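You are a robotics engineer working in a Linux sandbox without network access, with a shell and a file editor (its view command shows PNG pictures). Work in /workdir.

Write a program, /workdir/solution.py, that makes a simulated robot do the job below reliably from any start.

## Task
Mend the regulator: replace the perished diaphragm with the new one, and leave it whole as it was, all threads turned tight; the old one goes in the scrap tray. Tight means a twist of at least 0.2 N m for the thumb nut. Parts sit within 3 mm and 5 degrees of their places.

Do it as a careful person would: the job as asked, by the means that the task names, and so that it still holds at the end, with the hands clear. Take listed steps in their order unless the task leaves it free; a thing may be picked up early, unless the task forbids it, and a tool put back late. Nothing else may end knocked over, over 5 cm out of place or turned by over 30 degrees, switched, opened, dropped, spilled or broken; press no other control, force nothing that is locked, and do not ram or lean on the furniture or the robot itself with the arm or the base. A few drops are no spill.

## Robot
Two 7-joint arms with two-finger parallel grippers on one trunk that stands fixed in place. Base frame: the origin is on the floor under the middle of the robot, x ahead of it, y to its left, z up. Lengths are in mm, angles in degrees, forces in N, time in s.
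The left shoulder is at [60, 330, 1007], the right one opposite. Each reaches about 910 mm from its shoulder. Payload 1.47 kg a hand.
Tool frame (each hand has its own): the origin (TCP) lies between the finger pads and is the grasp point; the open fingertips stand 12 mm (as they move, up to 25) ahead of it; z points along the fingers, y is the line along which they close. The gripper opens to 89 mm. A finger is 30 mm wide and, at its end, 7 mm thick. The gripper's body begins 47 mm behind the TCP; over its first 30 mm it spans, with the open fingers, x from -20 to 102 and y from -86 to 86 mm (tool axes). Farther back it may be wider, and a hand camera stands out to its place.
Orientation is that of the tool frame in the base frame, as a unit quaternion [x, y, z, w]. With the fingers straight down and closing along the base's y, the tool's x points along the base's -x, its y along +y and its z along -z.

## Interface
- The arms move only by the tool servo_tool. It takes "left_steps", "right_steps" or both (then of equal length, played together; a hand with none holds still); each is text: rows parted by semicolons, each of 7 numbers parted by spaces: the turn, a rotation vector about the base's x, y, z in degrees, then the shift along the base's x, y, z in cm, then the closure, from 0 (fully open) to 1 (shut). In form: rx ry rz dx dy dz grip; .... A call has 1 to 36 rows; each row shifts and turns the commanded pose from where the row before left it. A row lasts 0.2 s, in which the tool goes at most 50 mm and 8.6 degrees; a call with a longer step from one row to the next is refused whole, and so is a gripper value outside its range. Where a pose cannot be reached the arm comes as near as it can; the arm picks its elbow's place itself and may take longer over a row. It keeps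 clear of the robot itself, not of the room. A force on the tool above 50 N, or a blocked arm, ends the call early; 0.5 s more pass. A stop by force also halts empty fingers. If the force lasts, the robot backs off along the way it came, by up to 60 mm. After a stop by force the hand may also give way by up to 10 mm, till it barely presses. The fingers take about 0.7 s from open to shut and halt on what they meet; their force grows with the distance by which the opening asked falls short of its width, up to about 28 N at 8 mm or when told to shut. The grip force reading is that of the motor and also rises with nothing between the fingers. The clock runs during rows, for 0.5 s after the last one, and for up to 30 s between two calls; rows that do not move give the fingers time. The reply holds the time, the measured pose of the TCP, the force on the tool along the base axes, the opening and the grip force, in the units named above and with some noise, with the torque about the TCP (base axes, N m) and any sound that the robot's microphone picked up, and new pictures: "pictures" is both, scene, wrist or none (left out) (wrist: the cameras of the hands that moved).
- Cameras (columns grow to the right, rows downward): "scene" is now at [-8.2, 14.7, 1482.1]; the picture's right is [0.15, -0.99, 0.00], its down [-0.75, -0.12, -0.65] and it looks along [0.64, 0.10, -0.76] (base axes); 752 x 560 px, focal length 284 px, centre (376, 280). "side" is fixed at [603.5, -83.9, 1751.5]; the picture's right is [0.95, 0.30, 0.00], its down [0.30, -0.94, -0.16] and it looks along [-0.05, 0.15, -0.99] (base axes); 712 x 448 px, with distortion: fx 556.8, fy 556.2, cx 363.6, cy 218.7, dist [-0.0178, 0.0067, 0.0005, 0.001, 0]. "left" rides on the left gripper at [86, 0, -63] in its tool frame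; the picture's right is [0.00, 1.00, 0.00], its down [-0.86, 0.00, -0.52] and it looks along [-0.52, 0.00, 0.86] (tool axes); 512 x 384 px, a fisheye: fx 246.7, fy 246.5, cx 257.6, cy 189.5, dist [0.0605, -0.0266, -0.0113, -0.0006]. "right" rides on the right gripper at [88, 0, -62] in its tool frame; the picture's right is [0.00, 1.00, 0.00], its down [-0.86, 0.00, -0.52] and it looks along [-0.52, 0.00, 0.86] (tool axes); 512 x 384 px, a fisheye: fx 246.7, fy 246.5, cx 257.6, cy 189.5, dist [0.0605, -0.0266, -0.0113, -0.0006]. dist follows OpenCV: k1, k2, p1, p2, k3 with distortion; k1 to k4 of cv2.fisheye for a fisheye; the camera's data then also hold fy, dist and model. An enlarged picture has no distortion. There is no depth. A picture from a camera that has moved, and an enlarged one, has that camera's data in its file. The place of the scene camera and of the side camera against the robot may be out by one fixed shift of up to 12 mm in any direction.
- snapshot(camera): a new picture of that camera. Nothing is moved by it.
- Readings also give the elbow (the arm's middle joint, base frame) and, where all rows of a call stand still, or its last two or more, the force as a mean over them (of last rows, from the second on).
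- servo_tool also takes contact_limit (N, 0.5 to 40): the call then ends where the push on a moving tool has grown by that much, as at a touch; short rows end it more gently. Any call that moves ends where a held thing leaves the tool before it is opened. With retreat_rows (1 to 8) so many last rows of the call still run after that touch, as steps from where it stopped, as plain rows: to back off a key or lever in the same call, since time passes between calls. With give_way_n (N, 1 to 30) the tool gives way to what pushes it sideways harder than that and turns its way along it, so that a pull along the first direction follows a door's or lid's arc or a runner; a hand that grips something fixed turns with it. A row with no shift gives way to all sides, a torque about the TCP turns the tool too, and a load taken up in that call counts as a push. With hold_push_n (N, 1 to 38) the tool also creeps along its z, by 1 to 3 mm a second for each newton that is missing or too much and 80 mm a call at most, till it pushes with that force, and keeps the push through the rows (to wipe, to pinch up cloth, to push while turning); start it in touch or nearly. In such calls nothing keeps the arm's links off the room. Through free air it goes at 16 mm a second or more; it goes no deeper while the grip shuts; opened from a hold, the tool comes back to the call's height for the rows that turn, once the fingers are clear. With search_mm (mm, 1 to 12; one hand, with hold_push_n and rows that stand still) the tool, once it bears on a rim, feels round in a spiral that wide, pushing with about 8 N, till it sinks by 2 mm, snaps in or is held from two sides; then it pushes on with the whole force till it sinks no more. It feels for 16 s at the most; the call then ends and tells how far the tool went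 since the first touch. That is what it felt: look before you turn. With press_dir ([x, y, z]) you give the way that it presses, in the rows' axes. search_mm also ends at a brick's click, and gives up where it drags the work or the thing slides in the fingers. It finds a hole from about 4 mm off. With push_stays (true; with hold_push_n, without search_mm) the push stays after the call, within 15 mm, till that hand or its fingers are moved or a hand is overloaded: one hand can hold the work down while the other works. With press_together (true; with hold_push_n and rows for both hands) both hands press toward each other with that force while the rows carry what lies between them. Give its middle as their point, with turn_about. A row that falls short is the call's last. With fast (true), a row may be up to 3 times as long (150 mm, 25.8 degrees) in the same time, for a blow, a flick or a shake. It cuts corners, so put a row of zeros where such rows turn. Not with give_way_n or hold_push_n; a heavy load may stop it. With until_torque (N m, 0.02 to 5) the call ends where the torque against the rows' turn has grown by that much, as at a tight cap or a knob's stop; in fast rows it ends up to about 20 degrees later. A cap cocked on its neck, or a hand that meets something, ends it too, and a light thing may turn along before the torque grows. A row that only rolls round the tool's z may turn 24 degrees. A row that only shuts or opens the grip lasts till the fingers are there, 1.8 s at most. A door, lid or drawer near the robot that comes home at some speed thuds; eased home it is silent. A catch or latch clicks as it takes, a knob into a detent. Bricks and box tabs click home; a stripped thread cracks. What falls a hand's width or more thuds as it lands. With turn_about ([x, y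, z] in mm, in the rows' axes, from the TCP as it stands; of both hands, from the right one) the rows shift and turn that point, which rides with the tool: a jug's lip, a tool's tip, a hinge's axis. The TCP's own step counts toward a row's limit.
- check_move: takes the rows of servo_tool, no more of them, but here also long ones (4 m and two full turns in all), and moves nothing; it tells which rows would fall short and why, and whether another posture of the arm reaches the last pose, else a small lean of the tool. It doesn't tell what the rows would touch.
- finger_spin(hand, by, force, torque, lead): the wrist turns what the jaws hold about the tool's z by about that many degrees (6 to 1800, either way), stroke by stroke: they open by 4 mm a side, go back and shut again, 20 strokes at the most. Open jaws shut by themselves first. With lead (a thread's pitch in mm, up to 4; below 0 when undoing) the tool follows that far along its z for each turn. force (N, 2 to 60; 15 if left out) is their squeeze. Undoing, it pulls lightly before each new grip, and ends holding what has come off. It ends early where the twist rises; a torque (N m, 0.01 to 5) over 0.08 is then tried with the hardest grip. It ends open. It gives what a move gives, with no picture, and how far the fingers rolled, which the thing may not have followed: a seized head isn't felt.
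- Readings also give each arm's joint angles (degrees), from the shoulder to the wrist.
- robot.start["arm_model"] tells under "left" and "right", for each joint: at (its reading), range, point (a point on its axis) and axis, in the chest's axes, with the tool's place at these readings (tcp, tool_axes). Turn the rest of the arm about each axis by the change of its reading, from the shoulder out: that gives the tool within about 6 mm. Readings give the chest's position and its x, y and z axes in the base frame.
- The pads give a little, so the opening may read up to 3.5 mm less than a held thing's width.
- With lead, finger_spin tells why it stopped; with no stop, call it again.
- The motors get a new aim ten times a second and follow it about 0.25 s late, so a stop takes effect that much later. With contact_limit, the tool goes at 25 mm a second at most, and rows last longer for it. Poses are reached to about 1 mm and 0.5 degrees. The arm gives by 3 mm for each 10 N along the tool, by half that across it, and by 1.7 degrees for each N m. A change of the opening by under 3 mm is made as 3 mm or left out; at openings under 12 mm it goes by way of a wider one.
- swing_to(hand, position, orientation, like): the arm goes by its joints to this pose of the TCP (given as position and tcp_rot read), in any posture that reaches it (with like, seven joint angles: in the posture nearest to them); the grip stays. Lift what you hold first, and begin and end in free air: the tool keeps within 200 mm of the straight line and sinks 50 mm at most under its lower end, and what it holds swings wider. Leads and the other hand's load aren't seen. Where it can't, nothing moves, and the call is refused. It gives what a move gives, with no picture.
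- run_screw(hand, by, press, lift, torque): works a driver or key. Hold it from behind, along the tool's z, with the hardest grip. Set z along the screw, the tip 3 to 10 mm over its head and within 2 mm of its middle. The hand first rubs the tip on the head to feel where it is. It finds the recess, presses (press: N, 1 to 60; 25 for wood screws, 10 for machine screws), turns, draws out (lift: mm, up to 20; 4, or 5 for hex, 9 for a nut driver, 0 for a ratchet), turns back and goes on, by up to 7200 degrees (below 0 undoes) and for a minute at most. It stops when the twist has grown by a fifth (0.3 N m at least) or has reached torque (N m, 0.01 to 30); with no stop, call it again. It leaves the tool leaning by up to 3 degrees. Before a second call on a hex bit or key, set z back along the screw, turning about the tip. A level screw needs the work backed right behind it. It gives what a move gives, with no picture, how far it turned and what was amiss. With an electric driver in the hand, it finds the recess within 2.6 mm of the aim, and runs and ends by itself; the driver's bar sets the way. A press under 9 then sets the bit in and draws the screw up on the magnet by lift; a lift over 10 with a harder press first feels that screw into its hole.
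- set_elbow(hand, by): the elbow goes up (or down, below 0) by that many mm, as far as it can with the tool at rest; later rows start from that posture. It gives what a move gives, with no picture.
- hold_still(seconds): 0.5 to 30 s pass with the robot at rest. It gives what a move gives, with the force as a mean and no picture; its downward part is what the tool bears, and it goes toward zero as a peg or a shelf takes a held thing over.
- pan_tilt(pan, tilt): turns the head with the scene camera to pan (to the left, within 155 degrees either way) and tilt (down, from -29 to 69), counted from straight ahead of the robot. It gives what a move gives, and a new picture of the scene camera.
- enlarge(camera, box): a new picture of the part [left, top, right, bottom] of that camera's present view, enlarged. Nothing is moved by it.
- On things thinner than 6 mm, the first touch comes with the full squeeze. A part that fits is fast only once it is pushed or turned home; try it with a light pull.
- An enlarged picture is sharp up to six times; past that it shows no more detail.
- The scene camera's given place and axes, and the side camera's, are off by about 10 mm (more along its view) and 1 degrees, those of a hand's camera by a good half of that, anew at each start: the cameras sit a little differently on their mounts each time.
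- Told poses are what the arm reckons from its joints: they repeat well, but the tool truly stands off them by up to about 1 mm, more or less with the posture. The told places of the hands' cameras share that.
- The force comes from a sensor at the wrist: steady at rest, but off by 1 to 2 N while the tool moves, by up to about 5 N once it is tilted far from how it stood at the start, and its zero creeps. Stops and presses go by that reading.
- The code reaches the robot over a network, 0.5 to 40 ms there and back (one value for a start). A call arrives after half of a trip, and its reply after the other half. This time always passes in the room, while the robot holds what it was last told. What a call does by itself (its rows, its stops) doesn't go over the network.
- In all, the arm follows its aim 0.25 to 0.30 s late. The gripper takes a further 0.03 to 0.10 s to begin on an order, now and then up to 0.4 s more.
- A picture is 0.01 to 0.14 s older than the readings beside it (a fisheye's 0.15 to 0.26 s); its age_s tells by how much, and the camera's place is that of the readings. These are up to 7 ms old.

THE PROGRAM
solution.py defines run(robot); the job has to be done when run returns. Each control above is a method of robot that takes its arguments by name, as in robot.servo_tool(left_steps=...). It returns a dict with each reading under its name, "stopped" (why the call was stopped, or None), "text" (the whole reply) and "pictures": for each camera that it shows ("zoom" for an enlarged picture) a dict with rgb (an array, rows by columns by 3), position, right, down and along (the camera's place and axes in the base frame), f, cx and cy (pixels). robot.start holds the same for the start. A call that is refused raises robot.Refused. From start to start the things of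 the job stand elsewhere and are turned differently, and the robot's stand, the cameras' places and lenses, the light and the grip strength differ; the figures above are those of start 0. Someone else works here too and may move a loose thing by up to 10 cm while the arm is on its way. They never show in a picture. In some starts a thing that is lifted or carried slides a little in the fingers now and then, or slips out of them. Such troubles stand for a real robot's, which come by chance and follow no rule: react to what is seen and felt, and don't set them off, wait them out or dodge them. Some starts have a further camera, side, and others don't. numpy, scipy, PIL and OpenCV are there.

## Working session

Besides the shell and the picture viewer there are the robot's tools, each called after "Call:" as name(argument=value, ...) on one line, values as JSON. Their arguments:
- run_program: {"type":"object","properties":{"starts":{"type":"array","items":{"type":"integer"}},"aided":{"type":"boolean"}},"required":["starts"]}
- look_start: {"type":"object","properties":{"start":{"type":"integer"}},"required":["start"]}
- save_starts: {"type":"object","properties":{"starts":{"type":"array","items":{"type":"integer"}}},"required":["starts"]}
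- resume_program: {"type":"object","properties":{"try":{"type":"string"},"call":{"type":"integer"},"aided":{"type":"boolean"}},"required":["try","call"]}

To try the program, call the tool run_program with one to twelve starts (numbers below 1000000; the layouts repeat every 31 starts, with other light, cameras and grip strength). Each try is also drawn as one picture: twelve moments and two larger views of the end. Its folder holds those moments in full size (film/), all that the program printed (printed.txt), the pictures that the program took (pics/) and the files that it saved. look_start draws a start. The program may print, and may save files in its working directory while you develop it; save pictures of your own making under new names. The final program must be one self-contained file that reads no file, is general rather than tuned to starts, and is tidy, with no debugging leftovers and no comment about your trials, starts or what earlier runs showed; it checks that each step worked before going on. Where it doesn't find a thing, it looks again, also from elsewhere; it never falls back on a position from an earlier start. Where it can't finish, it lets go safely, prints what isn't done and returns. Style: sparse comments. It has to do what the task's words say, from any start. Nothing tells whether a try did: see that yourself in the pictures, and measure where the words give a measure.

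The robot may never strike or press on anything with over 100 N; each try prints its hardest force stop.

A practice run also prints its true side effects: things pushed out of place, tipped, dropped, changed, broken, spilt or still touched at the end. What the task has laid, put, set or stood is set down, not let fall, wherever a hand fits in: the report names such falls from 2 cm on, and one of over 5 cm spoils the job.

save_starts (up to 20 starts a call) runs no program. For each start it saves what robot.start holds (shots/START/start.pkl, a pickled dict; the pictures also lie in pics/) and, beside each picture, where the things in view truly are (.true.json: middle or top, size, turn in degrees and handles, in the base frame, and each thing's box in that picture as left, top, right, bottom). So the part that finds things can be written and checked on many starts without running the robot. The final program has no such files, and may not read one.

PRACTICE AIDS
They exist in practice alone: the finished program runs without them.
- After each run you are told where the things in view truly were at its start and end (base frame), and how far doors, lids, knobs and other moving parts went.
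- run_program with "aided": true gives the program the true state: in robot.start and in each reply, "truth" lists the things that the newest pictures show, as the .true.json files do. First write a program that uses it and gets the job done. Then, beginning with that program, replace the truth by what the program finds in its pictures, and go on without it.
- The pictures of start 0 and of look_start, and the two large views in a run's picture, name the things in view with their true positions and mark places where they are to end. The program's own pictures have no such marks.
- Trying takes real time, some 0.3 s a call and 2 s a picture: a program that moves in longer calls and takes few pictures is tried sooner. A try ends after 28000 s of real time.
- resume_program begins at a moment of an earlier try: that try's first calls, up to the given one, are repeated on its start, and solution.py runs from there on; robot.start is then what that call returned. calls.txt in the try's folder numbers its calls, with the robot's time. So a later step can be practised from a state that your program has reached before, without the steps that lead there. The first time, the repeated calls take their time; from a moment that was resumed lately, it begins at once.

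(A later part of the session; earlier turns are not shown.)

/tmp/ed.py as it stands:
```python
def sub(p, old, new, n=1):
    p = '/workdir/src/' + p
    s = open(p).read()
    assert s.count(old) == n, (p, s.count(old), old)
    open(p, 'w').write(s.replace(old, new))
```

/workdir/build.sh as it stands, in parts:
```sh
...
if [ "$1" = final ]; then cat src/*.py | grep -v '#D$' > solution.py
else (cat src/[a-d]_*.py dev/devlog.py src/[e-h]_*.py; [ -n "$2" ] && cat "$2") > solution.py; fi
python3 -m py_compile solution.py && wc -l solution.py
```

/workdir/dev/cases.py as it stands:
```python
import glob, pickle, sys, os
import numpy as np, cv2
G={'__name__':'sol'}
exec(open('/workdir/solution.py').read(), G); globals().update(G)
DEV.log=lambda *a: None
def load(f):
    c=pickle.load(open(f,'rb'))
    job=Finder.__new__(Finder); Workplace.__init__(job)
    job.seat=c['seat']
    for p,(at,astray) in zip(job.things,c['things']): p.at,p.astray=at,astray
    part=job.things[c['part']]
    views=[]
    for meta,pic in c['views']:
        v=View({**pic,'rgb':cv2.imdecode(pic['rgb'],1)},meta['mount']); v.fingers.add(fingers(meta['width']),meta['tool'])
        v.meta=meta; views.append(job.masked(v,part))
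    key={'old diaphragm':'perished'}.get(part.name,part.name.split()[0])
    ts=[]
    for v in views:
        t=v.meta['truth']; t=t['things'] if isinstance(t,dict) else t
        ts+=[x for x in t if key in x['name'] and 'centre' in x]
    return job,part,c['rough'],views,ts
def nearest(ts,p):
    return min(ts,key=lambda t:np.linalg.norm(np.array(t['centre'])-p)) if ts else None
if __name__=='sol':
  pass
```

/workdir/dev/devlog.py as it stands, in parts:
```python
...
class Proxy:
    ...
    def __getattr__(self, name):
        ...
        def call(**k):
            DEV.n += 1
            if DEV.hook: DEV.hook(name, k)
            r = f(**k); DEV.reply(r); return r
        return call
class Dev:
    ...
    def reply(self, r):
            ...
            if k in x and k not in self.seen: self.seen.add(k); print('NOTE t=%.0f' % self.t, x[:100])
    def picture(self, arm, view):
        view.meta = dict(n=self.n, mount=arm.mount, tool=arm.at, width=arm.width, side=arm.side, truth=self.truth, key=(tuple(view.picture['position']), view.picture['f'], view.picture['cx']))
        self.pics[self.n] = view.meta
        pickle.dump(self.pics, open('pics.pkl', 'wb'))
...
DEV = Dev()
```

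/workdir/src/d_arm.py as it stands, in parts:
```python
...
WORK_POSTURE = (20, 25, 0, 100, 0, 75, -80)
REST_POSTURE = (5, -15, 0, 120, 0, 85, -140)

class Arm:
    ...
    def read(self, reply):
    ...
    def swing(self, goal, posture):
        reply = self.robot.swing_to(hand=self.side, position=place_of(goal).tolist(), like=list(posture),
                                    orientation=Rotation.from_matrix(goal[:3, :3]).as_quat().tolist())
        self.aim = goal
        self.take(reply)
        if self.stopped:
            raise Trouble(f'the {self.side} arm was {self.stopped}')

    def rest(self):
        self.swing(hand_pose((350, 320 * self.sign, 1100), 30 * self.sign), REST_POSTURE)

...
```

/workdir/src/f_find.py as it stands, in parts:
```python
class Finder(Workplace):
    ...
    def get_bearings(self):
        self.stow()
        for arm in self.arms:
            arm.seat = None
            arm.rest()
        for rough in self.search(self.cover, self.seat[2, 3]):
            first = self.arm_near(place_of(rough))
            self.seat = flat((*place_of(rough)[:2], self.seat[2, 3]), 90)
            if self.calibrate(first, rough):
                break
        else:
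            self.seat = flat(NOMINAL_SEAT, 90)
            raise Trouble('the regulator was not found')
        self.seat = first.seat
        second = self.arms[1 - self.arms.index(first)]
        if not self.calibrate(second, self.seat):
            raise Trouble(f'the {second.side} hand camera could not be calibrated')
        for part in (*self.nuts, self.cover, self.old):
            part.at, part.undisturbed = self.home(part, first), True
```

Call:
run_program(starts=[64,74,39], aided=true)

```text
start 64: the program ran to its end; ended at 34 s after 16 calls; force stops 0; side effects: none; picture: runs/028_start64/film.png
truly, at the start (base frame, mm): new diaphragm middle [744.0, -109.0, 751.0], turned -40.0 degrees; regulator cover middle [655.0, -120.0, 814.0], turned -90.0 degrees; thumb nut middle [655.0, -76.0, 816.0], turned -90.0 degrees; thumb nut middle [655.0, -164.0, 816.0], turned -90.0 degrees; scrap top [655.0, 150.0, 744.0], turned -90.0 degrees; scrap tray middle [655.0, 150.0, 754.0], turned -90.0 degrees; milk bar leaflet middle [896.0, -335.0, 873.0], turned 90.0 degrees
truly, at the end (base frame, mm): new diaphragm middle [744.0, -109.0, 751.0], turned -40.0 degrees; regulator cover middle [655.0, -120.0, 814.0], turned -90.0 degrees; thumb nut middle [655.0, -76.0, 816.0], turned -90.0 degrees; thumb nut middle [655.0, -164.0, 816.0], turned -90.0 degrees; scrap top [655.0, 150.0, 744.0], turned -90.0 degrees
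start [53.4, -11.2, -24.0, 111.7, -4.6, 78.6, -149.3] [71.2, 350.8, 1304.0]
tuck left [ 441.7  138.1 1064.8] [14.3, -10.3, 11.2, 111.7, 2.1, 78.5, -155.2] [56.1, 320.9, 1303.9] False 1.6
rest left [ 350.   300.2 1100.5] [-6.5, -36.2, 8.1, 126.6, 5.1, 89.3, -150.0] [-69.9, 308.1, 1273.9] False 3.0
start [103.1, -29.1, -85.4, 103.5, -29.5, 80.4, -156.1] [141.9, -454.0, 1265.1]
tuck right [ 547.  -317.4 1028.5] [-60.9, 3.5, 64.1, 105.0, -3.4, 73.4, -175.6] [121.0, -343.0, 1297.9] False 7.1
rest right [ 349.4 -299.4 1100.3] [-6.4, -36.3, 8.5, 126.7, 4.7, 89.3, -149.8] [-70.1, -308.0, 1273.9] False 9.0
work left [590.3 150.  929.5] [12.2, 19.1, 7.5, 98.7, -2.8, 62.4, -84.3] [200.9, 293.1, 1267.0] False 11.2
rest left [ 349.6  300.3 1100.5] [-6.5, -36.6, 8.1, 126.9, 5.0, 89.0, -150.1] [-70.9, 307.7, 1273.0] False 13.2
work left [589.7 149.7 930. ] [12.4, 19.2, 7.4, 98.4, -2.8, 62.8, -84.6] [201.1, 292.0, 1267.0] False 15.2
rest left [ 349.7  299.9 1099.9] [-15.8, -37.4, 14.4, 126.6, 8.6, 89.8, -154.3] [-69.2, 279.9, 1271.0] False 17.4
work left [590.2 150.  929.9] [12.1, 19.2, 7.6, 98.5, -2.9, 62.7, -84.5] [201.0, 293.1, 1266.9] False 19.6
rest left [ 349.8  300.1 1100. ] [-24.7, -39.1, 19.8, 126.5, 12.5, 90.7, -158.9] [-66.0, 253.0, 1266.0] False 21.9
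work right [ 589.9 -150.   929.8] [14.0, 18.9, 5.6, 98.9, -2.3, 62.3, -84.7] [199.1, -290.1, 1266.9] False 23.9
rest right [ 349.6 -299.7 1100.3] [-6.3, -36.3, 8.2, 126.7, 4.8, 89.3, -149.7] [-70.2, -307.9, 1274.0] False 25.9
work right [ 590.3 -149.4  929.6] [14.3, 19.0, 5.2, 98.8, -2.0, 62.3, -85.0] [199.1, -290.0, 1267.1] False 27.9
rest right [ 349.9 -300.6 1099.8] [-15.7, -37.4, 14.1, 126.7, 8.7, 89.7, -154.4] [-68.9, -280.0, 1270.9] False 30.0
work right [ 590.1 -150.   929.9] [13.8, 19.1, 5.7, 98.6, -2.2, 62.6, -84.8] [200.2, -289.9, 1267.1] False 32.3
rest right [ 350.  -299.9 1100.5] [-24.6, -38.8, 19.8, 126.2, 12.3, 91.0, -158.7] [-65.0, -253.0, 1266.3] False 34.5

start 74: the program ran to its end; ended at 32 s after 16 calls; force stops 0; side effects: none; picture: runs/028_start74/film.png
truly, at the start (base frame, mm): new diaphragm middle [659.0, -186.0, 751.0], turned 79.0 degrees; regulator cover middle [655.0, -20.0, 814.0], turned -90.0 degrees; thumb nut middle [655.0, 24.0, 816.0], turned -90.0 degrees; thumb nut middle [655.0, -64.0, 816.0], turned -90.0 degrees; scrap top [655.0, 250.0, 744.0], turned -90.0 degrees; scrap tray middle [655.0, 250.0, 754.0], turned -90.0 degrees; regulator leaflet middle [889.0, 243.0, 873.0], turned -94.0 degrees
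truly, at the end (base frame, mm): new diaphragm middle [659.0, -186.0, 751.0], turned 79.0 degrees; regulator cover middle [655.0, -20.0, 814.0], turned -90.0 degrees; thumb nut middle [655.0, 24.0, 816.0], turned -90.0 degrees; thumb nut middle [655.0, -64.0, 816.0], turned -90.0 degrees; scrap top [655.0, 250.0, 744.0], turned -90.0 degrees
start [91.0, -28.0, -66.2, 118.2, -26.4, 75.5, -145.4] [110.1, 447.9, 1275.9]
tuck left [ 479.7  235.7 1010.1] [15.2, -8.9, -2.4, 119.4, -0.4, 69.5, -167.0] [67.0, 330.1, 1305.0] False 2.2
rest left [ 349.6  300.  1100.1] [-6.4, -36.3, 8.3, 126.7, 4.8, 89.3, -149.8] [-70.0, 307.9, 1274.0] False 3.6
start [77.9, -35.9, -45.1, 123.1, -24.7, 84.4, -138.7] [66.0, -475.9, 1266.0]
tuck right [ 406.6 -221.1 1055.8] [5.8, -22.9, 9.6, 124.4, 3.8, 78.2, -166.0] [-7.0, -328.2, 1296.9] False 5.8
rest right [ 349.4 -300.5 1099.4] [-6.3, -36.5, 8.0, 127.0, 4.9, 89.0, -149.9] [-71.0, -308.0, 1273.9] False 7.0
work left [590.2 149.7 929.7] [14.0, 18.9, 5.5, 98.9, -2.0, 62.2, -84.8] [199.0, 290.1, 1266.9] False 9.1
rest left [ 349.8  300.  1099.8] [-6.4, -36.3, 8.2, 126.7, 4.9, 89.2, -149.8] [-69.9, 308.0, 1274.1] False 11.1
work left [590.  149.6 930.1] [13.9, 18.9, 5.6, 98.9, -1.9, 62.2, -85.0] [199.0, 290.1, 1267.0] False 13.2
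rest left [ 349.6  299.9 1100.3] [-16.0, -37.4, 14.5, 126.5, 8.7, 89.9, -154.1] [-69.3, 279.8, 1271.0] False 15.3
work left [589.8 149.9 929.9] [13.1, 18.9, 6.5, 98.9, -2.4, 62.3, -84.7] [199.1, 291.0, 1266.9] False 17.4
rest left [ 350.2  299.7 1100.3] [-24.4, -39.2, 19.7, 126.5, 12.4, 90.6, -158.6] [-66.0, 252.8, 1265.2] False 19.5
work right [ 589.9 -149.3  929.9] [13.2, 19.0, 6.5, 98.8, -2.3, 62.3, -84.8] [199.9, -290.8, 1267.1] False 21.5
rest right [ 349.9 -300.3 1099.5] [-6.5, -36.4, 8.2, 126.9, 4.9, 89.0, -149.7] [-70.1, -307.9, 1274.2] False 23.5
work right [ 589.9 -149.7  930.4] [13.1, 19.0, 6.5, 98.8, -2.5, 62.4, -84.3] [199.9, -291.0, 1267.0] False 25.5
rest right [ 349.5 -299.9 1099.7] [-15.8, -37.5, 14.5, 126.7, 8.6, 89.7, -154.2] [-69.0, -279.9, 1270.0] False 27.6
work right [ 590.4 -149.4  930.3] [12.4, 19.2, 7.4, 98.5, -2.9, 62.6, -84.4] [201.0, -291.9, 1267.0] False 29.8
rest right [ 349.9 -300.2 1100.1] [-24.6, -38.9, 19.8, 126.4, 12.4, 90.8, -158.8] [-65.2, -253.1, 1266.0] False 31.9

start 39: the program ran to its end; ended at 33 s after 16 calls; force stops 0; side effects: none; picture: runs/028_start39/film.png
truly, at the start (base frame, mm): new diaphragm middle [658.0, -162.0, 751.0], turned 103.0 degrees; regulator cover middle [655.0, -20.0, 814.0], turned -90.0 degrees; thumb nut middle [655.0, 24.0, 816.0], turned -90.0 degrees; thumb nut middle [655.0, -64.0, 816.0], turned -90.0 degrees; scrap top [655.0, 250.0, 744.0], turned -90.0 degrees; scrap tray middle [655.0, 250.0, 754.0], turned -90.0 degrees; regulator leaflet middle [853.0, 246.0, 873.0], turned -85.0 degrees
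truly, at the end (base frame, mm): new diaphragm middle [658.0, -162.0, 751.0], turned 103.0 degrees; regulator cover middle [655.0, -20.0, 814.0], turned -90.0 degrees; thumb nut middle [655.0, 24.0, 816.0], turned -90.0 degrees; thumb nut middle [655.0, -64.0, 816.0], turned -90.0 degrees; scrap top [655.0, 250.0, 744.0], turned -90.0 degrees
start [88.5, -30.0, -64.4, 119.7, -27.7, 75.9, -145.3] [104.1, 458.2, 1272.1]
tuck left [ 474.5  245.6 1009.1] [15.2, -10.4, -3.5, 121.2, -0.6, 69.1, -168.1] [58.9, 333.0, 1305.2] False 2.2
rest left [ 349.9  300.1 1100.1] [-6.2, -36.4, 8.1, 126.8, 4.8, 89.1, -149.7] [-70.1, 308.1, 1273.9] False 3.7
start [81.1, -28.8, -48.7, 122.7, -21.7, 78.2, -139.1] [81.9, -446.1, 1280.2]
tuck right [ 422.7 -188.7 1033.8] [6.0, -17.7, 13.4, 123.4, 4.0, 74.2, -162.5] [18.9, -322.0, 1302.1] False 5.9
rest right [ 350.  -300.1 1100. ] [-6.5, -36.4, 8.2, 126.9, 5.0, 89.0, -150.2] [-71.0, -308.2, 1274.1] False 7.0
work left [590.3 149.8 930.1] [10.2, 19.3, 9.8, 98.5, -3.7, 62.7, -83.5] [202.0, 295.0, 1266.9] False 9.1
rest left [ 349.8  300.  1099.8] [-6.3, -36.1, 8.1, 126.7, 4.9, 89.3, -149.6] [-68.9, 308.0, 1274.0] False 11.2
work left [590.  149.6 929.6] [12.5, 19.2, 7.3, 98.5, -2.8, 62.7, -84.2] [201.0, 292.1, 1267.2] False 13.3
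rest left [ 349.7  300.  1100.4] [-15.8, -37.4, 14.4, 126.5, 8.6, 89.9, -154.2] [-68.9, 280.2, 1270.9] False 15.5
work left [590.  149.4 929.7] [12.1, 19.1, 7.7, 98.8, -2.9, 62.4, -84.2] [199.8, 293.0, 1267.0] False 17.6
rest left [ 350.   299.7 1100. ] [-24.4, -39.1, 19.8, 126.5, 12.3, 90.6, -158.7] [-66.1, 253.0, 1266.1] False 19.8
work right [ 590.4 -150.2  930.1] [13.9, 19.1, 5.6, 98.5, -2.0, 62.7, -84.8] [200.0, -290.1, 1266.9] False 21.9
rest right [ 350.2 -300.  1100. ] [-6.5, -36.1, 8.2, 126.6, 4.9, 89.3, -150.0] [-69.0, -307.9, 1274.0] False 23.9
work right [ 589.9 -149.4  929.7] [11.7, 19.0, 8.2, 99.0, -2.9, 62.2, -84.1] [200.1, -293.2, 1267.0] False 26.1
rest right [ 349.7 -300.2 1100.4] [-15.7, -37.4, 14.2, 126.6, 8.7, 89.8, -154.2] [-69.0, -280.1, 1271.0] False 28.2
work right [ 590.4 -149.9  929.8] [13.4, 18.9, 6.2, 98.9, -2.3, 62.2, -84.8] [199.0, -291.0, 1266.9] False 30.4
rest right [ 350.  -300.1 1100. ] [-24.5, -39.1, 19.7, 126.5, 12.4, 90.7, -158.7] [-66.0, -253.1, 1266.2] False 32.6
```

```bash
cd /workdir; cp -r src src_v4; python3 - <<'E'
exec(open('/tmp/ed.py').read())
sub('d_arm.py','REST_POSTURE = (5, -15, 0, 120, 0, 85, -140)','REST_POSTURE = (-20, -38, 15, 127, 9, 90, -158)')
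sub('d_arm.py','''    def rest(self):
''','''    def draw_elbow_in(self):
        """Keeps the elbow within the width of the shoulders, since a wall may stand beside the robot."""
        self.swing(self.at, REST_POSTURE)

    def rest(self):
''')
sub('f_find.py','''            arm.seat = None
            arm.rest()
''','''            arm.seat = None
            arm.draw_elbow_in()
            arm.rest()
''')
s=open('dev/devlog.py').read()
s=s.replace("r = f(**k); DEV.reply(r); return r","r = f(**k); DEV.reply(r); DEV.trace(name, r); return r")
s=s.replace("    def picture(self, arm, view):","""    def trace(self, name, r):
        if 'left_elbow' in r:
            with open('trace.txt', 'a') as f: print(self.n, name, r['time'], *r['left_elbow'], *r['right_elbow'], *r['left_joint angles'], *r['right_joint angles'], file=f)
    def picture(self, arm, view):""")
open('dev/devlog.py','w').write(s)
E
W=200 dev/lg 026_start39 270 400 | grep -v "reply: stopped in row.*torque"
```

```text
  630 #271   see thumb nut [ 554.9 -159.9  739.4] y89.4 t0.0 0.97 1.0 | err [-0.1  0.1 -0.6] ty -52.0 tilt 0
  638 #276     reply: stopped in row 9 (right hand): the held thing left the tool; the commanded pose is now the measured one
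  638 #276 TROUBLE the thumb nut slipped out of the fingers
  648 #282   examine thumb nut [618.1 -90.3 841.3] y-1.3 t16.8 0.05 | err [ -38.7 -115.7   32.9] ty -76.0 tilt 0
  662 #288   examine thumb nut [ 592.3 -212.6  754.1] y179.8 t178.2 0.84 | err [ 0.3  0.1 -1.8] ty 16.0 tilt 180
  674 #290 pick thumb nut right [ 591.7 -221.1  770.4] y-94 lean 48 roll 0 ((26), F, (228.1718141044431))
  679 #292   see thumb nut [ 592.1 -213.   759.1] y85.6 t178.2 0.91 1.0 | err [ 0.1 -0.3  3.1] ty 16.0 tilt 180
  686 #297     reply: stopped in row 4 (right hand): the held thing left the tool; the commanded pose is now the measured one
  686 #297 TROUBLE the thumb nut slipped out of the fingers
  700 #306   examine thumb nut [ 578.2 -207.   753.5] y-25.6 t178.1 0.79 | err [ 0.2 -0.3 -2.5] ty 13.0 tilt 180
  713 #308 pick thumb nut right [ 577.8 -215.5  770.4] y-93 lean 48 roll 0 ((26), F, (228.04664784703562))
  718 #310   see thumb nut [ 577.8 -207.2  758.9] y87.4 t178.1 0.91 1.0 | err [-0.3 -0.5  2.9] ty 13.0 tilt 180
  724 #314     reply: stopped in row 6 (right hand): the held thing left the tool; the commanded pose is now the measured one
  724 #314 TROUBLE the thumb nut slipped out of the fingers
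  739 #323   examine thumb nut [ 575.1 -205.2  753.7] y180.0 t177.6 0.8 | err [ 0.1  0.5 -2.2] ty 5.0 tilt 180
  752 #325 pick thumb nut right [ 572.5 -217.   768.8] y-103 lean 58 roll 0 ((26), F, (216.15921966501978))
  757 #327   see thumb nut [ 574.3 -205.7  757.6] y77.3 t177.6 0.91 1.0 | err [-0.8 -0.   1.6] ty 5.0 tilt 180
  772 #334 set down thumb nut [ 639.8 -171.1  771.1] y-59.9 t20.3 w25.0 f[0.4, -0.1, 0.4] tq[0.02, 0.05, 0.0] True 1.5
  786 #343   examine thumb nut [ 641.2 -180.5  750.8] y-58.9 t89.7 0.83 | err [ 0.2  0.6 -1.1] ty 30.0 tilt 90
  798 #345 pick thumb nut right [ 651.  -197.6  772.4] y-60 lean 40 roll 0 ((26), F, (87.0837537941973))
  802 #347   see thumb nut [ 640.9 -180.2  753.3] y-60.3 t89.7 0.95 1.0 | err [-0.1  0.8  1.4] ty 30.0 tilt 90
  814 #353     reply: stopped in row 3 (right hand): the held thing left the tool; the commanded pose is now the measured one
  814 #353 TROUBLE the thumb nut slipped out of the fingers
  829 #362   examine thumb nut [ 570.1 -173.5  738.9] y-120.0 t0.1 0.82 | err [ 0.1  0.5 -1.1] ty 12.0 tilt 0
  829 #362 pick thumb nut right [ 570.  -173.5  767.2] y-91 lean -0 roll 0 ((26), T, (0.02836250465401662))
  837 #364   see thumb nut [ 569.6 -173.7  739.2] y89.4 t0.0 0.99 1.0 | err [-0.4  0.3 -0.8] ty 12.0 tilt 0
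  846 #370   in hand thumb nut [-1.19  0.01 28.15] tilt [0.3 0.5] yaw 0.0 w25.4 1.0 [-1.3  0.4  0.1] | err [-0.3 -0.5 -0.7] ty 12.0 tilt 1
  850 #373 lower thumb nut [-0.1 -0.3  7.1] [655.  -63.4 842.5] y-90.6 t0.1 w25.0 f[0.6, -0.4, 0.0] tq[-0.03, 0.14, 0.0]
  959 #398 run down after 24 [655.  -65.1 835.9] y-71.1 t0.3 w25.0 f[1.1, -0.2, 0.5] tq[0.03, 0.07, -0.17]
  964 #400 tight 0.33 [654.9 -65.1 835.1] y-81.5 t0.2 w25.0 f[0.8, 0.1, 0.0] tq[0.03, 0.17, -0.09] stopped in row 6 (right hand): the torque grew by 
```

```bash
cd /workdir; W=200 dev/lg 026_start46 85 400 | grep -v "reply: stopped in row.*torque" | grep -v "^.*lower\|tight"
```

```text
  209 #88 free after 25 [655.2 -25.2 850.3] y-45.6 t0.1 w24.8 f[0.1, -0.2, -0.4] tq[0.03, 0.02, 0.0]
  218 #92 set down thumb nut [549.7 -25.9 768.1] y-75.0 t0.3 w24.8 f[0.2, 0.0, 0.2] tq[0.02, -0.01, 0.01] True 0.2
  220 #95   see thumb nut [549.3 -28.4 739.5] y89.4 t0.0 1.0 1.0 | err [-0.7 -1.4 -0.5] ty -37.0 tilt 0
  220 #95 == taking off the second nut
  225 #98 pick thumb nut right [ 654.2 -115.   835.9] y-91 lean -0 roll 0 (26, True, 0)
  228 #100   see thumb nut [ 654.2 -115.2  807.5] y89.4 t0.0 0.97 1.0 | err [-0.8 -1.2 -0.5] ty -90.0 tilt 0
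  231 #103   in hand thumb nut [ 0.08 -0.84 28.97] tilt [-0.1 -0.1] yaw 0.0 w38.1 0.99 [-0.4 -0.5  1. ] | err [-1.3 -1.3 -1. ] ty -90.0 tilt 0
  331 #130 free after 25 [ 655.3 -113.5  849.7] y-45.6 t0.3 w24.8 f[-0.2, -0.1, -0.7] tq[0.0, -0.04, 0.0]
  332 #131     reply: stopped in row 5 (right hand): the held thing left the tool; the commanded pose is now the measured one
  332 #131 TROUBLE the thumb nut slipped out of the fingers
  342 #137   examine thumb nut [ 654.9 -115.9  813.9] y153.8 t5.6 0.73 | err [-0.2 -1.1 -0.2] ty -10.0 tilt 0
  349 #139 pick thumb nut right [ 654.7 -114.8  841.7] y-91 lean -0 roll 0 (26, True, 0)
  352 #141   see thumb nut [ 654.2 -115.3  813.3] y89.4 t0.0 0.97 1.0 | err [-0.8 -1.3 -0.7] ty -10.0 tilt 0
  360 #146 free after 1 [ 653.9 -114.6  850. ] y-45.7 t0.1 w24.8 f[0.0, -0.4, -0.6] tq[0.04, -0.01, 0.0]
  369 #150 set down thumb nut [ 579.7 -230.8  767.8] y-89.8 t0.2 w24.8 f[0.4, -0.1, 0.3] tq[-0.02, 0.06, 0.0] True -0.1
  372 #153   see thumb nut [ 578.9 -234.8  739.6] y89.4 t0.0 0.97 1.0 | err [-1.1 -0.8 -0.4] ty -54.0 tilt 0
  372 #153 == taking off the cover
  377 #156 pick cover right [654.7 -71.  835.4] y-91 lean -0 roll 0 ((34), T, (0.032470455507071))
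  380 #158   see cover [654.5 -70.9 800. ] y89.3 t0.0 0.75 1.0 | err [-0.5 -0.9  0. ] ty -90.0 tilt 0
  389 #163     reply: stopped in row 10 (right hand): the held thing left the tool; the commanded pose is now the measured one
  389 #163 TROUBLE the cover slipped out of the fingers
  401 #172   examine cover [ 549.7 -120.5  739.9] y-83.1 t0.1 0.84 | err [-0.3 -0.5 -0.1] ty -83.0 tilt 0
  401 #172 == scrapping the old diaphragm
  414 #174 pick old diaphragm right [654.7 -71.  829. ] y-91 lean -0 roll 0 ((12), T, (0.032470455507071))
  418 #176   see old diaphragm [654.2 -71.  795. ] y89.4 t0.0 0.9 0.96 | err [-0.8 -1.   0. ] ty -90.0 tilt 0
  431 #183 set down old diaphragm [564.8  89.5 773.4] y-90.0 t0.3 w10.8 f[-0.1, 0.1, 0.2] tq[0.0, -0.06, 0.0] True -0.1
  434 #186   see old diaphragm [564.4  89.4 739.9] y89.4 t0.0 0.91 0.96 | err [-0.6 -0.6 -0.1] ty -89.0 tilt 0
  434 #186 pick old diaphragm left [564.4  89.4 774. ] y89 lean -0 roll 0 ((12), T, (0.032470455507071))
  444 #192   see old diaphragm [564.7  90.8 739.8] y89.4 t0.0 0.9 0.96 | err [-0.3  0.8 -0.2] ty -89.0 tilt 0
  455 #199   see scrap tray [654.  200.5 739.7] y-0.4 t0.0 0.72 1.0 | err [-1.   0.5 -0.3] ty -90.0 tilt 0
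  461 #202 set down old diaphragm [654.1 200.8 778.1] y90.0 t0.1 w10.8 f[0.7, -0.4, 0.1] tq[0.07, 0.05, 0.01] True 0.1
  464 #205   see old diaphragm [653.8 201.3 744.1] y89.4 t0.0 0.96 0.96 | err [-0.2  0.3  0.1] ty -84.0 tilt 0
  464 #205 == fitting the new diaphragm
  464 #205 pick new diaphragm right [ 600.8 -419.7  774. ] y-91 lean -0 roll 0 ((12), T, (0.032470455507071))
  474 #211   see new diaphragm [ 600.1 -420.   739.6] y89.4 t0.0 0.92 0.86 | err [-0.9 -1.  -0.4] ty -113.0 tilt 0
  485 #217   in hand new diaphragm [-0.59 -0.83 34.2 ] tilt [ 0.5 -0.2] yaw 0.0 w10.8 0.76 [-0.6 -1.3  0. ] | err [-1.1 -0.3  0.6] ty -113.0 tilt 0
  495 #226   see new diaphragm [654.  -71.  795.1] y89.4 t0.0 0.87 0.86 | err [-1.  -1.   0.1] ty -113.0 tilt 0
  495 #226 == fitting the cover
  495 #226 pick cover right [ 549.7 -120.5  775.4] y-98 lean -0 roll 0 ((34), T, (5.032151440405661))
  499 #229   see cover [ 549.  -120.7  739.4] y-83.1 t0.0 0.84 1.0 | err [-1.  -0.7 -0.6] ty -83.0 tilt 0
  509 #235   in hand cover [-0.72 -0.63 36.51] tilt [-0.1  0.2] yaw 15.4 w33.2 0.85 [-0.8 -0.4  1. ] | err [-0.5 -0.6 -0.3] ty -90.0 tilt 0
  518 #241   see cover [654.9 -70.6 799.6] y89.6 t0.0 0.76 1.0 | err [-1.1 -0.6 -0.4] ty -90.0 tilt 0
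  518 #241 == fitting the first nut
  518 #241 pick thumb nut right [549.2 -28.  767.9] y-76 lean -0 roll 0 ((26), T, (0.717529544492929))
  520 #243   see thumb nut [549.1 -28.2 739.5] y89.4 t0.0 1.0 1.0 | err [-0.9 -1.2 -0.5] ty -37.0 tilt 0
  526 #247     reply: stopped in row 6 (right hand): the held thing left the tool; the commanded pose is now the measured one
  526 #247 TROUBLE the thumb nut slipped out of the fingers
  543 #256   examine thumb nut [549.  -29.6 744.5] y-25.6 t44.9 0.89 | err [-0.2 -0.4  0.2] ty -29.0 tilt 44
  551 #258 pick thumb nut right [555.6 -40.9 773. ] y-60 lean 15 roll 0 ((26), F, (48.529937320412216))
  554 #260   see thumb nut [548.9 -29.7 745.2] y-59.9 t44.9 0.87 1.0 | err [-0.3 -0.6  0.8] ty -29.0 tilt 44
  569 #267 set down thumb nut [550.2  44.7 770.8] y-90.0 t30.1 w25.9 f[-0.6, 0.9, 0.5] tq[-0.09, -0.08, 0.08] True 0.5
  582 #276   examine thumb nut [549.8  33.7 740.3] y-90.1 t0.5 0.86 | err [-0.2 -0.3  0.3] ty -68.0 tilt 0
  582 #276 pick thumb nut right [549.8  33.8 767.9] y-91 lean -0 roll 0 ((26), T, (0.032470455507071))
  593 #278   see thumb nut [549.7  33.3 739.5] y89.4 t0.0 0.97 1.0 | err [-0.3 -0.7 -0.5] ty -68.0 tilt 0
  600 #283     reply: stopped in row 7 (right hand): the held thing left the tool; the commanded pose is now the measured one
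  600 #283 TROUBLE the thumb nut slipped out of the fingers
  613 #291   examine thumb nut [510.8  51.7 755. ] y-128.8 t178.3 0.85 | err [-0.2 -0.5 -1. ] ty -176.0 tilt 180
  633 #297 pick thumb nut left [509.9  61.1 770.5] y95 lean 52 roll 0 ((26), F, (228.98988374391752))
  638 #299   see thumb nut [510.6  52.7 758.3] y95.4 t178.3 0.94 1.0 | err [-0.4  0.5  2.3] ty -176.0 tilt 180
  653 #306 set down thumb nut [560.1  95.6 768.9] y90.1 t25.0 w25.9 f[0.9, -0.9, 0.5] tq[0.11, 0.18, 0.09] True -1.2
  667 #315   examine thumb nut [559.6 103.9 754.1] y-90.7 t94.9 0.68 | err [-0.7 -0.1  1.5] ty 180.0 tilt 90
  681 #317 pick thumb nut left [558.7 126.8 770.6] y92 lean 35 roll 0 ((26), F, (93.44977459947208))
  685 #319   see thumb nut [559.2 103.4 753.3] y-87.7 t94.9 0.76 1.0 | err [-1.1 -0.6  0.6] ty 180.0 tilt 90
  693 #324     reply: heard: thud | stopped in row 9 (left hand): the held thing left the tool; the commanded pose is now the measured one
  693 #324 TROUBLE the thumb nut slipped out of the fingers
  716 #337   examine thumb nut [546.1 -33.9 740.5] y-90.1 t0.7 0.89 | err [ 0.  -1.   0.5] ty -21.0 tilt 0
  716 #337 pick thumb nut right [546.  -34.  767.9] y-76 lean -0 roll 0 ((26), T, (0.717529544492929))
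  725 #339   see thumb nut [545.5 -34.5 739.7] y89.4 t0.0 0.99 1.0 | err [-0.5 -1.5 -0.3] ty -21.0 tilt 0
  733 #345   in hand thumb nut [-0.34 -0.83 28.13] tilt [-0.2  0.3] yaw -0.0 w25.9 0.99 [-0.5 -1.1  0.1] | err [-0.9 -1.2 -0.4] ty -35.0 tilt 0
  845 #373 run down after 24 [654.9 -25.8 835.8] y-65.3 t0.3 w25.5 f[0.1, 0.8, 0.8] tq[-0.04, -0.02, -0.06]
  854 #378   see thumb nut [654.1 -27.1 807.6] y-90.8 t0.0 0.88 1.0 | err [-0.9 -1.1 -0.4] ty -56.0 tilt 0
  854 #378 == fitting the second nut
  854 #378 pick thumb nut right [ 578.9 -234.5  767.9] y-91 lean -0 roll 0 ((26), T, (0.032470455507071))
  858 #381   see thumb nut [ 578.8 -235.1  739.4] y89.4 t0.0 0.97 1.0 | err [-1.2 -1.1 -0.6] ty -54.0 tilt 0
  867 #387   in hand thumb nut [-0.25 -0.95 29.18] tilt [0. 0.] yaw 0.0 w24.8 0.97 [-0.6 -0.8  0.8] | err [-0.7 -1.  -1. ] ty -55.0 tilt 1
```

```bash
cd /workdir; for r in runs/02[1456]_*; do echo "$r picks $(grep -c ' pick ' $r/log.txt) square $(grep ' pick ' $r/log.txt | grep -c 'True') slips $(grep -c 'slipped' $r/log.txt) other $(grep TROUBLE $r/log.txt | grep -vc slipped)"; done; cat dev/h1.py; ls -t dev | head -20
```

```text
runs/021_start1 picks 9 square 9 slips 0 other 1
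runs/021_start2 picks 10 square 9 slips 0 other 0
runs/021_start3 picks 8 square 8 slips 0 other 0
runs/021_start4 picks 8 square 8 slips 0 other 0
runs/021_start5 picks 10 square 9 slips 0 other 1
runs/021_start7 picks 8 square 8 slips 0 other 0
runs/021_start8 picks 8 square 8 slips 0 other 0
runs/021_start9 picks 10 square 10 slips 0 other 1
runs/024_start0 picks 3 square 3 slips 1 other 8
runs/024_start1 picks 9 square 9 slips 0 other 1
runs/024_start11 picks 9 square 9 slips 0 other 1
runs/024_start12 picks 8 square 8 slips 0 other 0
runs/024_start13 picks 9 square 9 slips 0 other 0
runs/024_start14 picks 8 square 8 slips 0 other 0
runs/024_start33 picks 11 square 10 slips 0 other 1
runs/024_start37 picks 9 square 8 slips 1 other 0
runs/024_start41 picks 9 square 8 slips 0 other 0
runs/024_start9 picks 9 square 9 slips 0 other 0
runs/025_start0 picks 16 square 12 slips 6 other 1
runs/025_start14 picks 8 square 8 slips 0 other 0
runs/025_start31 picks 8 square 8 slips 0 other 0
runs/025_start32 picks 9 square 9 slips 1 other 0
runs/025_start34 picks 29 square 11 slips 3 other 4
runs/025_start35 picks 13 square 13 slips 5 other 1
runs/025_start36 picks 9 square 9 slips 1 other 0
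runs/025_start38 picks 9 square 9 slips 0 other 1
runs/025_start39 picks 13 square 9 slips 2 other 1
runs/025_start40 picks 9 square 9 slips 0 other 0
runs/026_start34 picks 8 square 8 slips 0 other 0
runs/026_start39 picks 13 square 9 slips 4 other 0
runs/026_start42 picks 8 square 8 slips 0 other 0
runs/026_start43 picks 9 square 9 slips 1 other 0
runs/026_start44 picks 9 square 9 slips 0 other 0
runs/026_start45 picks 8 square 8 slips 0 other 0
runs/026_start46 picks 15 square 12 slips 5 other 0
runs/026_start63 picks 8 square 8 slips 0 other 0
runs/026_start64 picks 11 square 10 slips 0 other 3
runs/026_start65 picks 13 square 10 slips 2 other 0
exec(open('/workdir/dev/cases.py').read())
for r in sorted(glob.glob('runs/01[8]_*')+glob.glob('runs/02*')):
    fs=sorted(glob.glob(r+'/state_*.pkl'))
    if not fs: continue
    s=pickle.load(open(fs[-1],'rb')); seats={a['side']:a['seat'] for a in s['arms']}
    out=[]
    for k,off in ((0,(44,0,8)),(1,(-44,0,8)),(2,(0,0,0)),(3,(0,0,-5))):
        for side,h in s['parts'][k]['homes'].items():
            p=apply(seats[side],off); ax=s['parts'][k]['axes'].get(side)
            out.append('%s%s %s%s'%('nNcd'[k],side[0],(h[:3,3]-p).round(1),'' if ax is None else ' ax%s'%(ax-p[:2]).round(1)))
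    print(r[5:],' | '.join(out))
devlog.py
p1.py
fk.py
c7.py
c6.py
fs.py
ih.py
h1.py
c3.py
lg
c4.py
c5.py
c2.py
c1.py
cases.py
t1.py
e12.py
o13.py
o12.py
o11.py
```

```bash
cd /workdir; for r in runs/02[1456]_*; do grep -h ' pick \|TROUBLE\|left the tool\|set down\|lower ' $r/log.txt | awk -v r=${r#runs/} '/ pick /{if(p)print r,p,"ok"; p=$0} /left the tool/{row=$7} /TROUBLE/{if(p){print r,p,"-->",$3,$4,$5,$6,$7,$8,row; p=""}} END{if(p)print r,p,"ok"}'; done | grep False | sed 's/np.int64//; s/np.False_,/F/; s/np.float64//; s/(\([0-9]*\)\.[0-9]*))/\1/' | cut -c1-200
```

```text
021_start2   441 #192 pick new diaphragm right [ 732.7 -107.8  774.6] y-180 lean 30 roll 0 ((12), F 53 ok
021_start5   534 #245 pick thumb nut left [731.5 102.  773.6] y40 lean -3 roll -15 ((26), F 168 ok
024_start33   461 #203 pick new diaphragm right [ 739.5 -105.7  776.4] y-30 lean -0 roll 0 ((12), F 27 ok
024_start37   237 #101 pick thumb nut left [739.5 250.7 775.9] y-177 lean 30 roll 0 ((26), F 179 ok
024_start41   427 #184 pick new diaphragm right [739.3 -83.8 777.6] y-31 lean -0 roll 0 ((12), F 29 ok
025_start0   557 #257 pick thumb nut left [574.1  43.2 769.9] y-176 lean 51 roll -0 ((26), F 235 ok
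025_start0   602 #277 pick thumb nut left [564.1 149.2 769.4] y84 lean 57 roll 0 ((26), F 60 --> TROUBLE the fingers met something on 6
025_start0   652 #302 pick thumb nut left [563.3 146.9 770.6] y86 lean 51 roll 0 ((26), F 81 --> TROUBLE the thumb nut slipped out 6
025_start0   682 #319 pick thumb nut left [565.6  94.6 771.9] y71 lean -35 roll 0 ((26), F 33 ok
025_start34   514 #231 pick thumb nut left [575.2  83.5 770.5] y178 lean 51 roll 3 ((26), F 239 --> TROUBLE the thumb nut slipped out 5
025_start34   655 #303 pick thumb nut left [561.9 187.6 765.9] y89 lean -0 roll 0 ((26), F 20 ok
025_start34   679 #318 pick thumb nut left [552.  123.9 765.9] y89 lean -0 roll 0 ((26), F 20 ok
025_start34   704 #333 pick thumb nut left [561.8 208.8 766.1] y89 lean -0 roll 0 ((26), F 19 ok
025_start34   729 #348 pick thumb nut left [557.1 149.  766.4] y89 lean -0 roll 0 ((26), F 18 ok
025_start34   754 #363 pick thumb nut left [556.1 227.2 768. ] y59 lean -0 roll 0 ((26), F 15 --> TROUBLE the thumb nut cannot be 5
025_start34   780 #380 pick thumb nut left [556.5 165.3 766.1] y89 lean -0 roll 0 ((26), F 19 ok
025_start34   804 #395 pick thumb nut left [551.8 100.4 766.1] y89 lean -0 roll 0 ((26), F 19 ok
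025_start34   829 #410 pick thumb nut left [562.1 189.6 766.1] y89 lean -0 roll 0 ((26), F 19 ok
025_start34   854 #425 pick thumb nut left [551.9 123.9 765.9] y89 lean -0 roll 0 ((26), F 20 ok
025_start34   878 #440 pick thumb nut left [561.7 208.3 766. ] y89 lean -0 roll 0 ((26), F 19 --> TROUBLE the thumb nut cannot be 5
025_start34   906 #457 pick thumb nut left [556.6 148.4 765.9] y89 lean -0 roll 0 ((26), F 20 ok
025_start34   931 #472 pick thumb nut left [556.6 228.8 766.7] y59 lean -0 roll 0 ((26), F 18 ok
025_start34   955 #487 pick thumb nut left [556.3 164.4 765.9] y89 lean -0 roll 0 ((26), F 20 ok
025_start34   980 #502 pick thumb nut left [551.5  98.8 766.1] y89 lean -0 roll 0 ((26), F 19 ok
025_start34  1006 #517 pick thumb nut left [561.7 188.1 766. ] y89 lean -0 roll 0 ((26), F 20 --> TROUBLE the thumb nut slipped out 5
025_start34  1089 #554 pick thumb nut left [557.2 179.1 769.6] y-121 lean 57 roll 0 ((26), F 222 ok
025_start34  1162 #584 pick thumb nut left [554.4 127.6 770.7] y88 lean 51 roll 0 ((26), F 73 ok
025_start39   535 #246 pick thumb nut right [578.  -26.  771.2] y-31 lean -0 roll 0 ((26), F 24 --> TROUBLE the thumb nut does not 6
025_start39   588 #273 pick thumb nut left [541.5  39.8 769.8] y158 lean 52 roll 0 ((26), F 231 ok
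025_start39   640 #297 pick thumb nut right [548.3 -38.6 775.3] y-92 lean -28 roll 15 ((26), F 125 --> TROUBLE the thumb nut slipped out stopped
025_start39   671 #314 pick thumb nut right [480.3 -68.8 771.7] y-165 lean 46 roll 0 ((26), F 32 ok
026_start39   674 #290 pick thumb nut right [ 591.7 -221.1  770.4] y-94 lean 48 roll 0 ((26), F 228 --> TROUBLE the thumb nut slipped out 4
026_start39   713 #308 pick thumb nut right [ 577.8 -215.5  770.4] y-93 lean 48 roll 0 ((26), F 228 --> TROUBLE the thumb nut slipped out 6
026_start39   752 #325 pick thumb nut right [ 572.5 -217.   768.8] y-103 lean 58 roll 0 ((26), F 216 ok
026_start39   798 #345 pick thumb nut right [ 651.  -197.6  772.4] y-60 lean 40 roll 0 ((26), F 87 --> TROUBLE the thumb nut slipped out 3
026_start46   551 #258 pick thumb nut right [555.6 -40.9 773. ] y-60 lean 15 roll 0 ((26), F 48 ok
026_start46   633 #297 pick thumb nut left [509.9  61.1 770.5] y95 lean 52 roll 0 ((26), F 228 ok
026_start46   681 #317 pick thumb nut left [558.7 126.8 770.6] y92 lean 35 roll 0 ((26), F 93 --> TROUBLE the thumb nut slipped out stopped
026_start64   506 #222 pick new diaphragm right [ 739.2 -106.   776. ] y-31 lean -0 roll 0 ((12), F 27 ok
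026_start65   506 #231 pick thumb nut left [510.7  58.7 771.5] y-151 lean 43 roll 0 ((26), F 34 ok
026_start65   719 #310 pick thumb nut right [ 580.9 -129.6  768.9] y-95 lean 58 roll 0 ((26), F 215 ok
026_start65   766 #330 pick thumb nut right [ 552.4 -208.4  770.9] y-88 lean 49 roll 0 ((26), F 73 ok
```

```bash
cd /workdir; W=200 dev/lg 026_start64 20 250 | grep -v "reply: stopped in row.*torque"; for r in runs/02[1456]_*; do grep -H TROUBLE $r/log.txt | grep -v slipped; done | cut -c6-150
```

```text
   38 #20 calibrated right [ 655.4 -120.   800. ] y89.5 t0.0 0.72 5 [-2.1  0.2  2.5] | err [0.4 0.  0. ] ty -90.0 tilt 0
   48 #26   regulator left [ 655.3 -125.   800.6] y89.7 t0.0 0.74
   52 #28   regulator left [ 651.9 -123.1  801.4] y90.1 t0.0 0.46
   56 #30   regulator left [ 655.5 -124.8  801.2] y89.6 t0.0 0.76
   59 #32   regulator left [ 658.8 -123.3  801.1] y89.7 t0.0 0.76
   63 #34   regulator left [ 659.1 -119.4  800.4] y89.7 t0.0 0.72
   63 #34 calibrated left [ 655.4 -120.6  800. ] y90.1 t0.0 0.66 5 [-0.8  3.3  3. ] | err [ 0.4 -0.6  0. ] ty -90.0 tilt 0
   63 #34 == finding the tray and the new diaphragm
   83 #44   examine scrap tray [629.8 149.6 740.7] y0.0 t0.0 0.42 | err [-25.2  -0.4   0.7] ty -90.0 tilt 0
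   93 #50   examine scrap tray [655.8 147.3 739.4] y0.1 t0.0 0.58 | err [ 0.8 -2.7 -0.6] ty -90.0 tilt 0
  112 #60   examine new diaphragm [652.4 -81.1 803.9] y-0.0 t169.7 0.0 | err [-91.1  29.8  42.1] ty -40.0 tilt 0
  133 #73   examine new diaphragm [ 744.3 -109.1  739.9] y-0.0 t0.3 0.86 | err [ 0.3 -0.  -0.1] ty -40.0 tilt 0
  133 #73 == taking off the first nut
  144 #75 pick thumb nut right [655.7 -76.  835.9] y-91 lean -0 roll 0 (26, True, 0)
  148 #77   see thumb nut [655.  -76.2 808. ] y89.5 t0.0 1.0 1.0 | err [ 0.  -0.2 -0. ] ty -90.0 tilt 0
  151 #80   in hand thumb nut [ 0.1  -0.24 27.49] tilt [ 0.1 -0.1] yaw -0.0 w37.4 1.0 [-0.  -0.1 -0.3] | err [-0.1 -0.2  0.3] ty -90.0 tilt 0
  254 #107 free after 25 [655.3 -76.7 849.6] y-45.7 t0.3 w24.8 f[0.7, -0.2, -0.4] tq[0.04, 0.09, 0.0]
  263 #111 set down thumb nut [551.2 -74.6 768. ] y-74.9 t0.1 w24.8 f[0.2, -0.2, 0.6] tq[0.01, 0.05, 0.01] True 0.1
  265 #114   see thumb nut [550.7 -74.1 739.9] y89.5 t0.0 0.97 1.0 | err [-0.3 -0.1 -0.1] ty -38.0 tilt 0
  265 #114 == taking off the second nut
  270 #117 pick thumb nut right [ 655.  -164.   835.9] y-91 lean -0 roll 0 (26, True, 0)
  273 #119   see thumb nut [ 654.8 -164.2  807.9] y89.5 t0.0 0.97 1.0 | err [-0.2 -0.2 -0.1] ty -90.0 tilt 0
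  276 #122   in hand thumb nut [ 0.31 -0.01 28.32] tilt [0.  0.2] yaw 0.0 w38.5 0.99 [-0.1 -0.1  0.3] | err [-0.3 -0.2 -0.3] ty -90.0 tilt 0
  377 #149 free after 25 [ 655.  -164.4  849.9] y-45.5 t0.0 w24.8 f[0.6, -0.1, -0.5] tq[0.01, 0.07, 0.01]
  386 #153 set down thumb nut [ 560.  -259.8  768.3] y-90.1 t0.3 w24.8 f[0.7, -0.3, -0.1] tq[0.04, 0.06, 0.01] True 0.4
  388 #156   see thumb nut [ 560.2 -260.1  739.8] y89.5 t0.0 0.99 1.0 | err [ 0.2 -0.1 -0.2] ty -52.0 tilt 0
  388 #156 == taking off the cover
  393 #159 pick cover right [ 655.4 -120.   835.4] y-91 lean -0 roll 0 ((34), T, (0.025274153715731273))
  396 #161   see cover [ 654.9 -118.9  800. ] y89.9 t0.0 0.75 1.0 | err [-0.1  0.1  0. ] ty -90.0 tilt 0
  410 #168 set down cover [ 541.3 -160.1  775.1] y-90.8 t0.1 w34.3 f[0.7, -0.4, -0.1] tq[0.09, 0.1, 0.02] True 0.1
  413 #171   see cover [ 541.5 -160.4  739.8] y89.3 t0.0 0.85 1.0 | err [ 0.5  0.6 -0.2] ty -90.0 tilt 0
  413 #171 == scrapping the old diaphragm
  418 #174 pick old diaphragm right [ 655.4 -120.   829. ] y-91 lean -0 roll 0 ((12), T, (0.025274153715731273))
  422 #176   see old diaphragm [ 655.  -120.   795.1] y89.5 t0.0 0.91 0.96 | err [-0.  -0.   0.1] ty -90.0 tilt 0
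  435 #183 set down old diaphragm [565.8  44.9 773.8] y-89.8 t0.1 w10.8 f[0.5, 0.0, 0.2] tq[0.01, 0.08, 0.03] True 0.1
  438 #186   see old diaphragm [565.8  45.1 740.4] y89.5 t0.0 0.92 0.96 | err [-0.2  0.1  0.4] ty -90.0 tilt 0
  438 #186 pick old diaphragm left [565.8  44.9 774. ] y89 lean -0 roll 0 ((12), T, (0.025274153715730566))
  450 #192   see old diaphragm [555.7  40.2 740. ] y89.5 t0.0 0.03 0.0 | err [23.7 47.2 -0. ] ty -91.0 tilt 0
  450 #192 TROUBLE the old diaphragm is no longer where it was
  465 #201   examine old diaphragm [532.7  -6.9 740. ] y-102.9 t0.1 0.87 | err [ 0.7  0.1 -0. ] ty -91.0 tilt 0
  465 #201 pick old diaphragm left [532.7  -6.9 774. ] y89 lean -0 roll 0 ((12), T, (0.025274153715730566))
  473 #203   see old diaphragm [532.7  -6.9 740. ] y89.5 t0.0 0.91 0.95 | err [0.7 0.1 0. ] ty -91.0 tilt 0
  484 #210   see scrap tray [655.9 149.5 739.6] y0.1 t0.0 0.81 1.0 | err [ 0.9 -0.5 -0.4] ty -90.0 tilt 0
  491 #213 set down old diaphragm [656.2 149.1 777.5] y89.9 t0.3 w10.8 f[0.0, 0.6, 0.7] tq[-0.1, 0.03, 0.01] True 0.2
  494 #216   see old diaphragm [656.6 148.9 743.6] y89.5 t0.0 0.96 0.96 | err [ 0.6 -0.1 -0.4] ty -90.0 tilt 0
  494 #216 == fitting the new diaphragm
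  506 #222 pick new diaphragm right [ 739.2 -106.   776. ] y-31 lean -0 roll 0 ((12), F, (27.416082546572436))
  509 #224   see new diaphragm [ 743.7 -109.4  740.3] y89.5 t0.0 0.93 0.86 | err [-0.3 -0.4  0.3] ty -40.0 tilt 0
  523 #231 set down new diaphragm [ 660.7 -274.2  775.9] y-90.0 t0.2 w10.8 f[0.6, -0.3, 0.2] tq[0.05, 0.05, 0.02] True -0.1
  526 #234   see new diaphragm [ 660.8 -279.4  740. ] y89.5 t0.0 0.92 0.86 | err [-0.2  0.6  0. ] ty -100.0 tilt 0
  526 #234 pick new diaphragm right [ 660.8 -279.5  774. ] y-91 lean -0 roll 0 ((12), T, (0.025274153715731273))
  529 #237   see new diaphragm [ 660.8 -279.4  740.1] y89.5 t0.0 0.93 0.86 | err [-0.2  0.6  0.1] ty -100.0 tilt 0
  538 #243   in hand new diaphragm [-0.44 -0.34 34.  ] tilt [ 0.2 -0. ] yaw 0.0 w10.8 0.77 [-0.4 -0.6  0. ] | err [-0.6  0.1 -0.4] ty -100.0 tilt 0
  543 #246 lower new diaphragm [ 0.3  0.3 -0.1] [ 655.7 -119.3  828.9] y-90.5 t0.0 w10.8 f[0.9, -0.4, 0.4] tq[0.06, 0.04, 0.03]
  545 #249   see new diaphragm [ 655.5 -119.3  795. ] y89.5 t0.0 0.85 0.86 | err [ 0.5  0.7 -0. ] ty -100.0 tilt 0
  545 #249 == fitting the cover
  545 #249 pick cover right [ 541.5 -160.3  775.4] y-91 lean -0 roll 0 ((34), T, (1.8723108305384044))
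021_start1/log.txt:  419 #179 TROUBLE the new diaphragm is no longer where it was
021_start5/log.txt:  493 #227 TROUBLE the nut is no longer between the fingers
021_start9/log.txt:  497 #225 TROUBLE the right arm did not get to its goal
024_start0/log.txt:  409 #168 TROUBLE there is no free place for the cover
024_start0/log.txt:  414 #171 TROUBLE there is no free place for the cover
024_start0/log.txt:  418 #174 TROUBLE there is no free place for the cover
024_start0/log.txt:  423 #177 TROUBLE there is no free place for the cover
024_start0/log.txt:  427 #180 TROUBLE there is no free place for the cover
024_start0/log.txt:  431 #183 TROUBLE there is no free place for the cover
024_start0/log.txt:  435 #186 TROUBLE there is no free place for the cover
024_start0/log.txt:  440 #189 TROUBLE there is no free place for the cover
024_start1/log.txt:  604 #261 TROUBLE the thumb nut has shifted between the fingers
024_start11/log.txt:  456 #206 TROUBLE the cover is no longer where it was
024_start33/log.txt:  408 #173 TROUBLE the old diaphragm is no longer where it was
025_start0/log.txt:  609 #281 TROUBLE the fingers met something on the way to the thumb nut
025_start34/log.txt:  580 #262 TROUBLE the nut is no longer between the fingers
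025_start34/log.txt:  634 #290 TROUBLE the thumb nut has shifted between the fingers
025_start34/log.txt:  773 #375 TROUBLE the thumb nut cannot be got hold of
025_start34/log.txt:  898 #452 TROUBLE the thumb nut cannot be got hold of
025_start35/log.txt:  523 #231 TROUBLE the cover is no longer where it was
025_start38/log.txt:  422 #184 TROUBLE the new diaphragm is no longer where it was
025_start39/log.txt:  554 #258 TROUBLE the thumb nut does not sit as it should
026_start64/log.txt:    1 #1 TROUBLE the left arm was stopped (left hand): the arm was blocked; the commanded pose is now the measured one
026_start64/log.txt:    3 #2 TROUBLE the left arm was stopped (left hand): the arm was blocked (forearm on something outside); the commanded pose
026_start64/log.txt:  450 #192 TROUBLE the old diaphragm is no longer where it was
```

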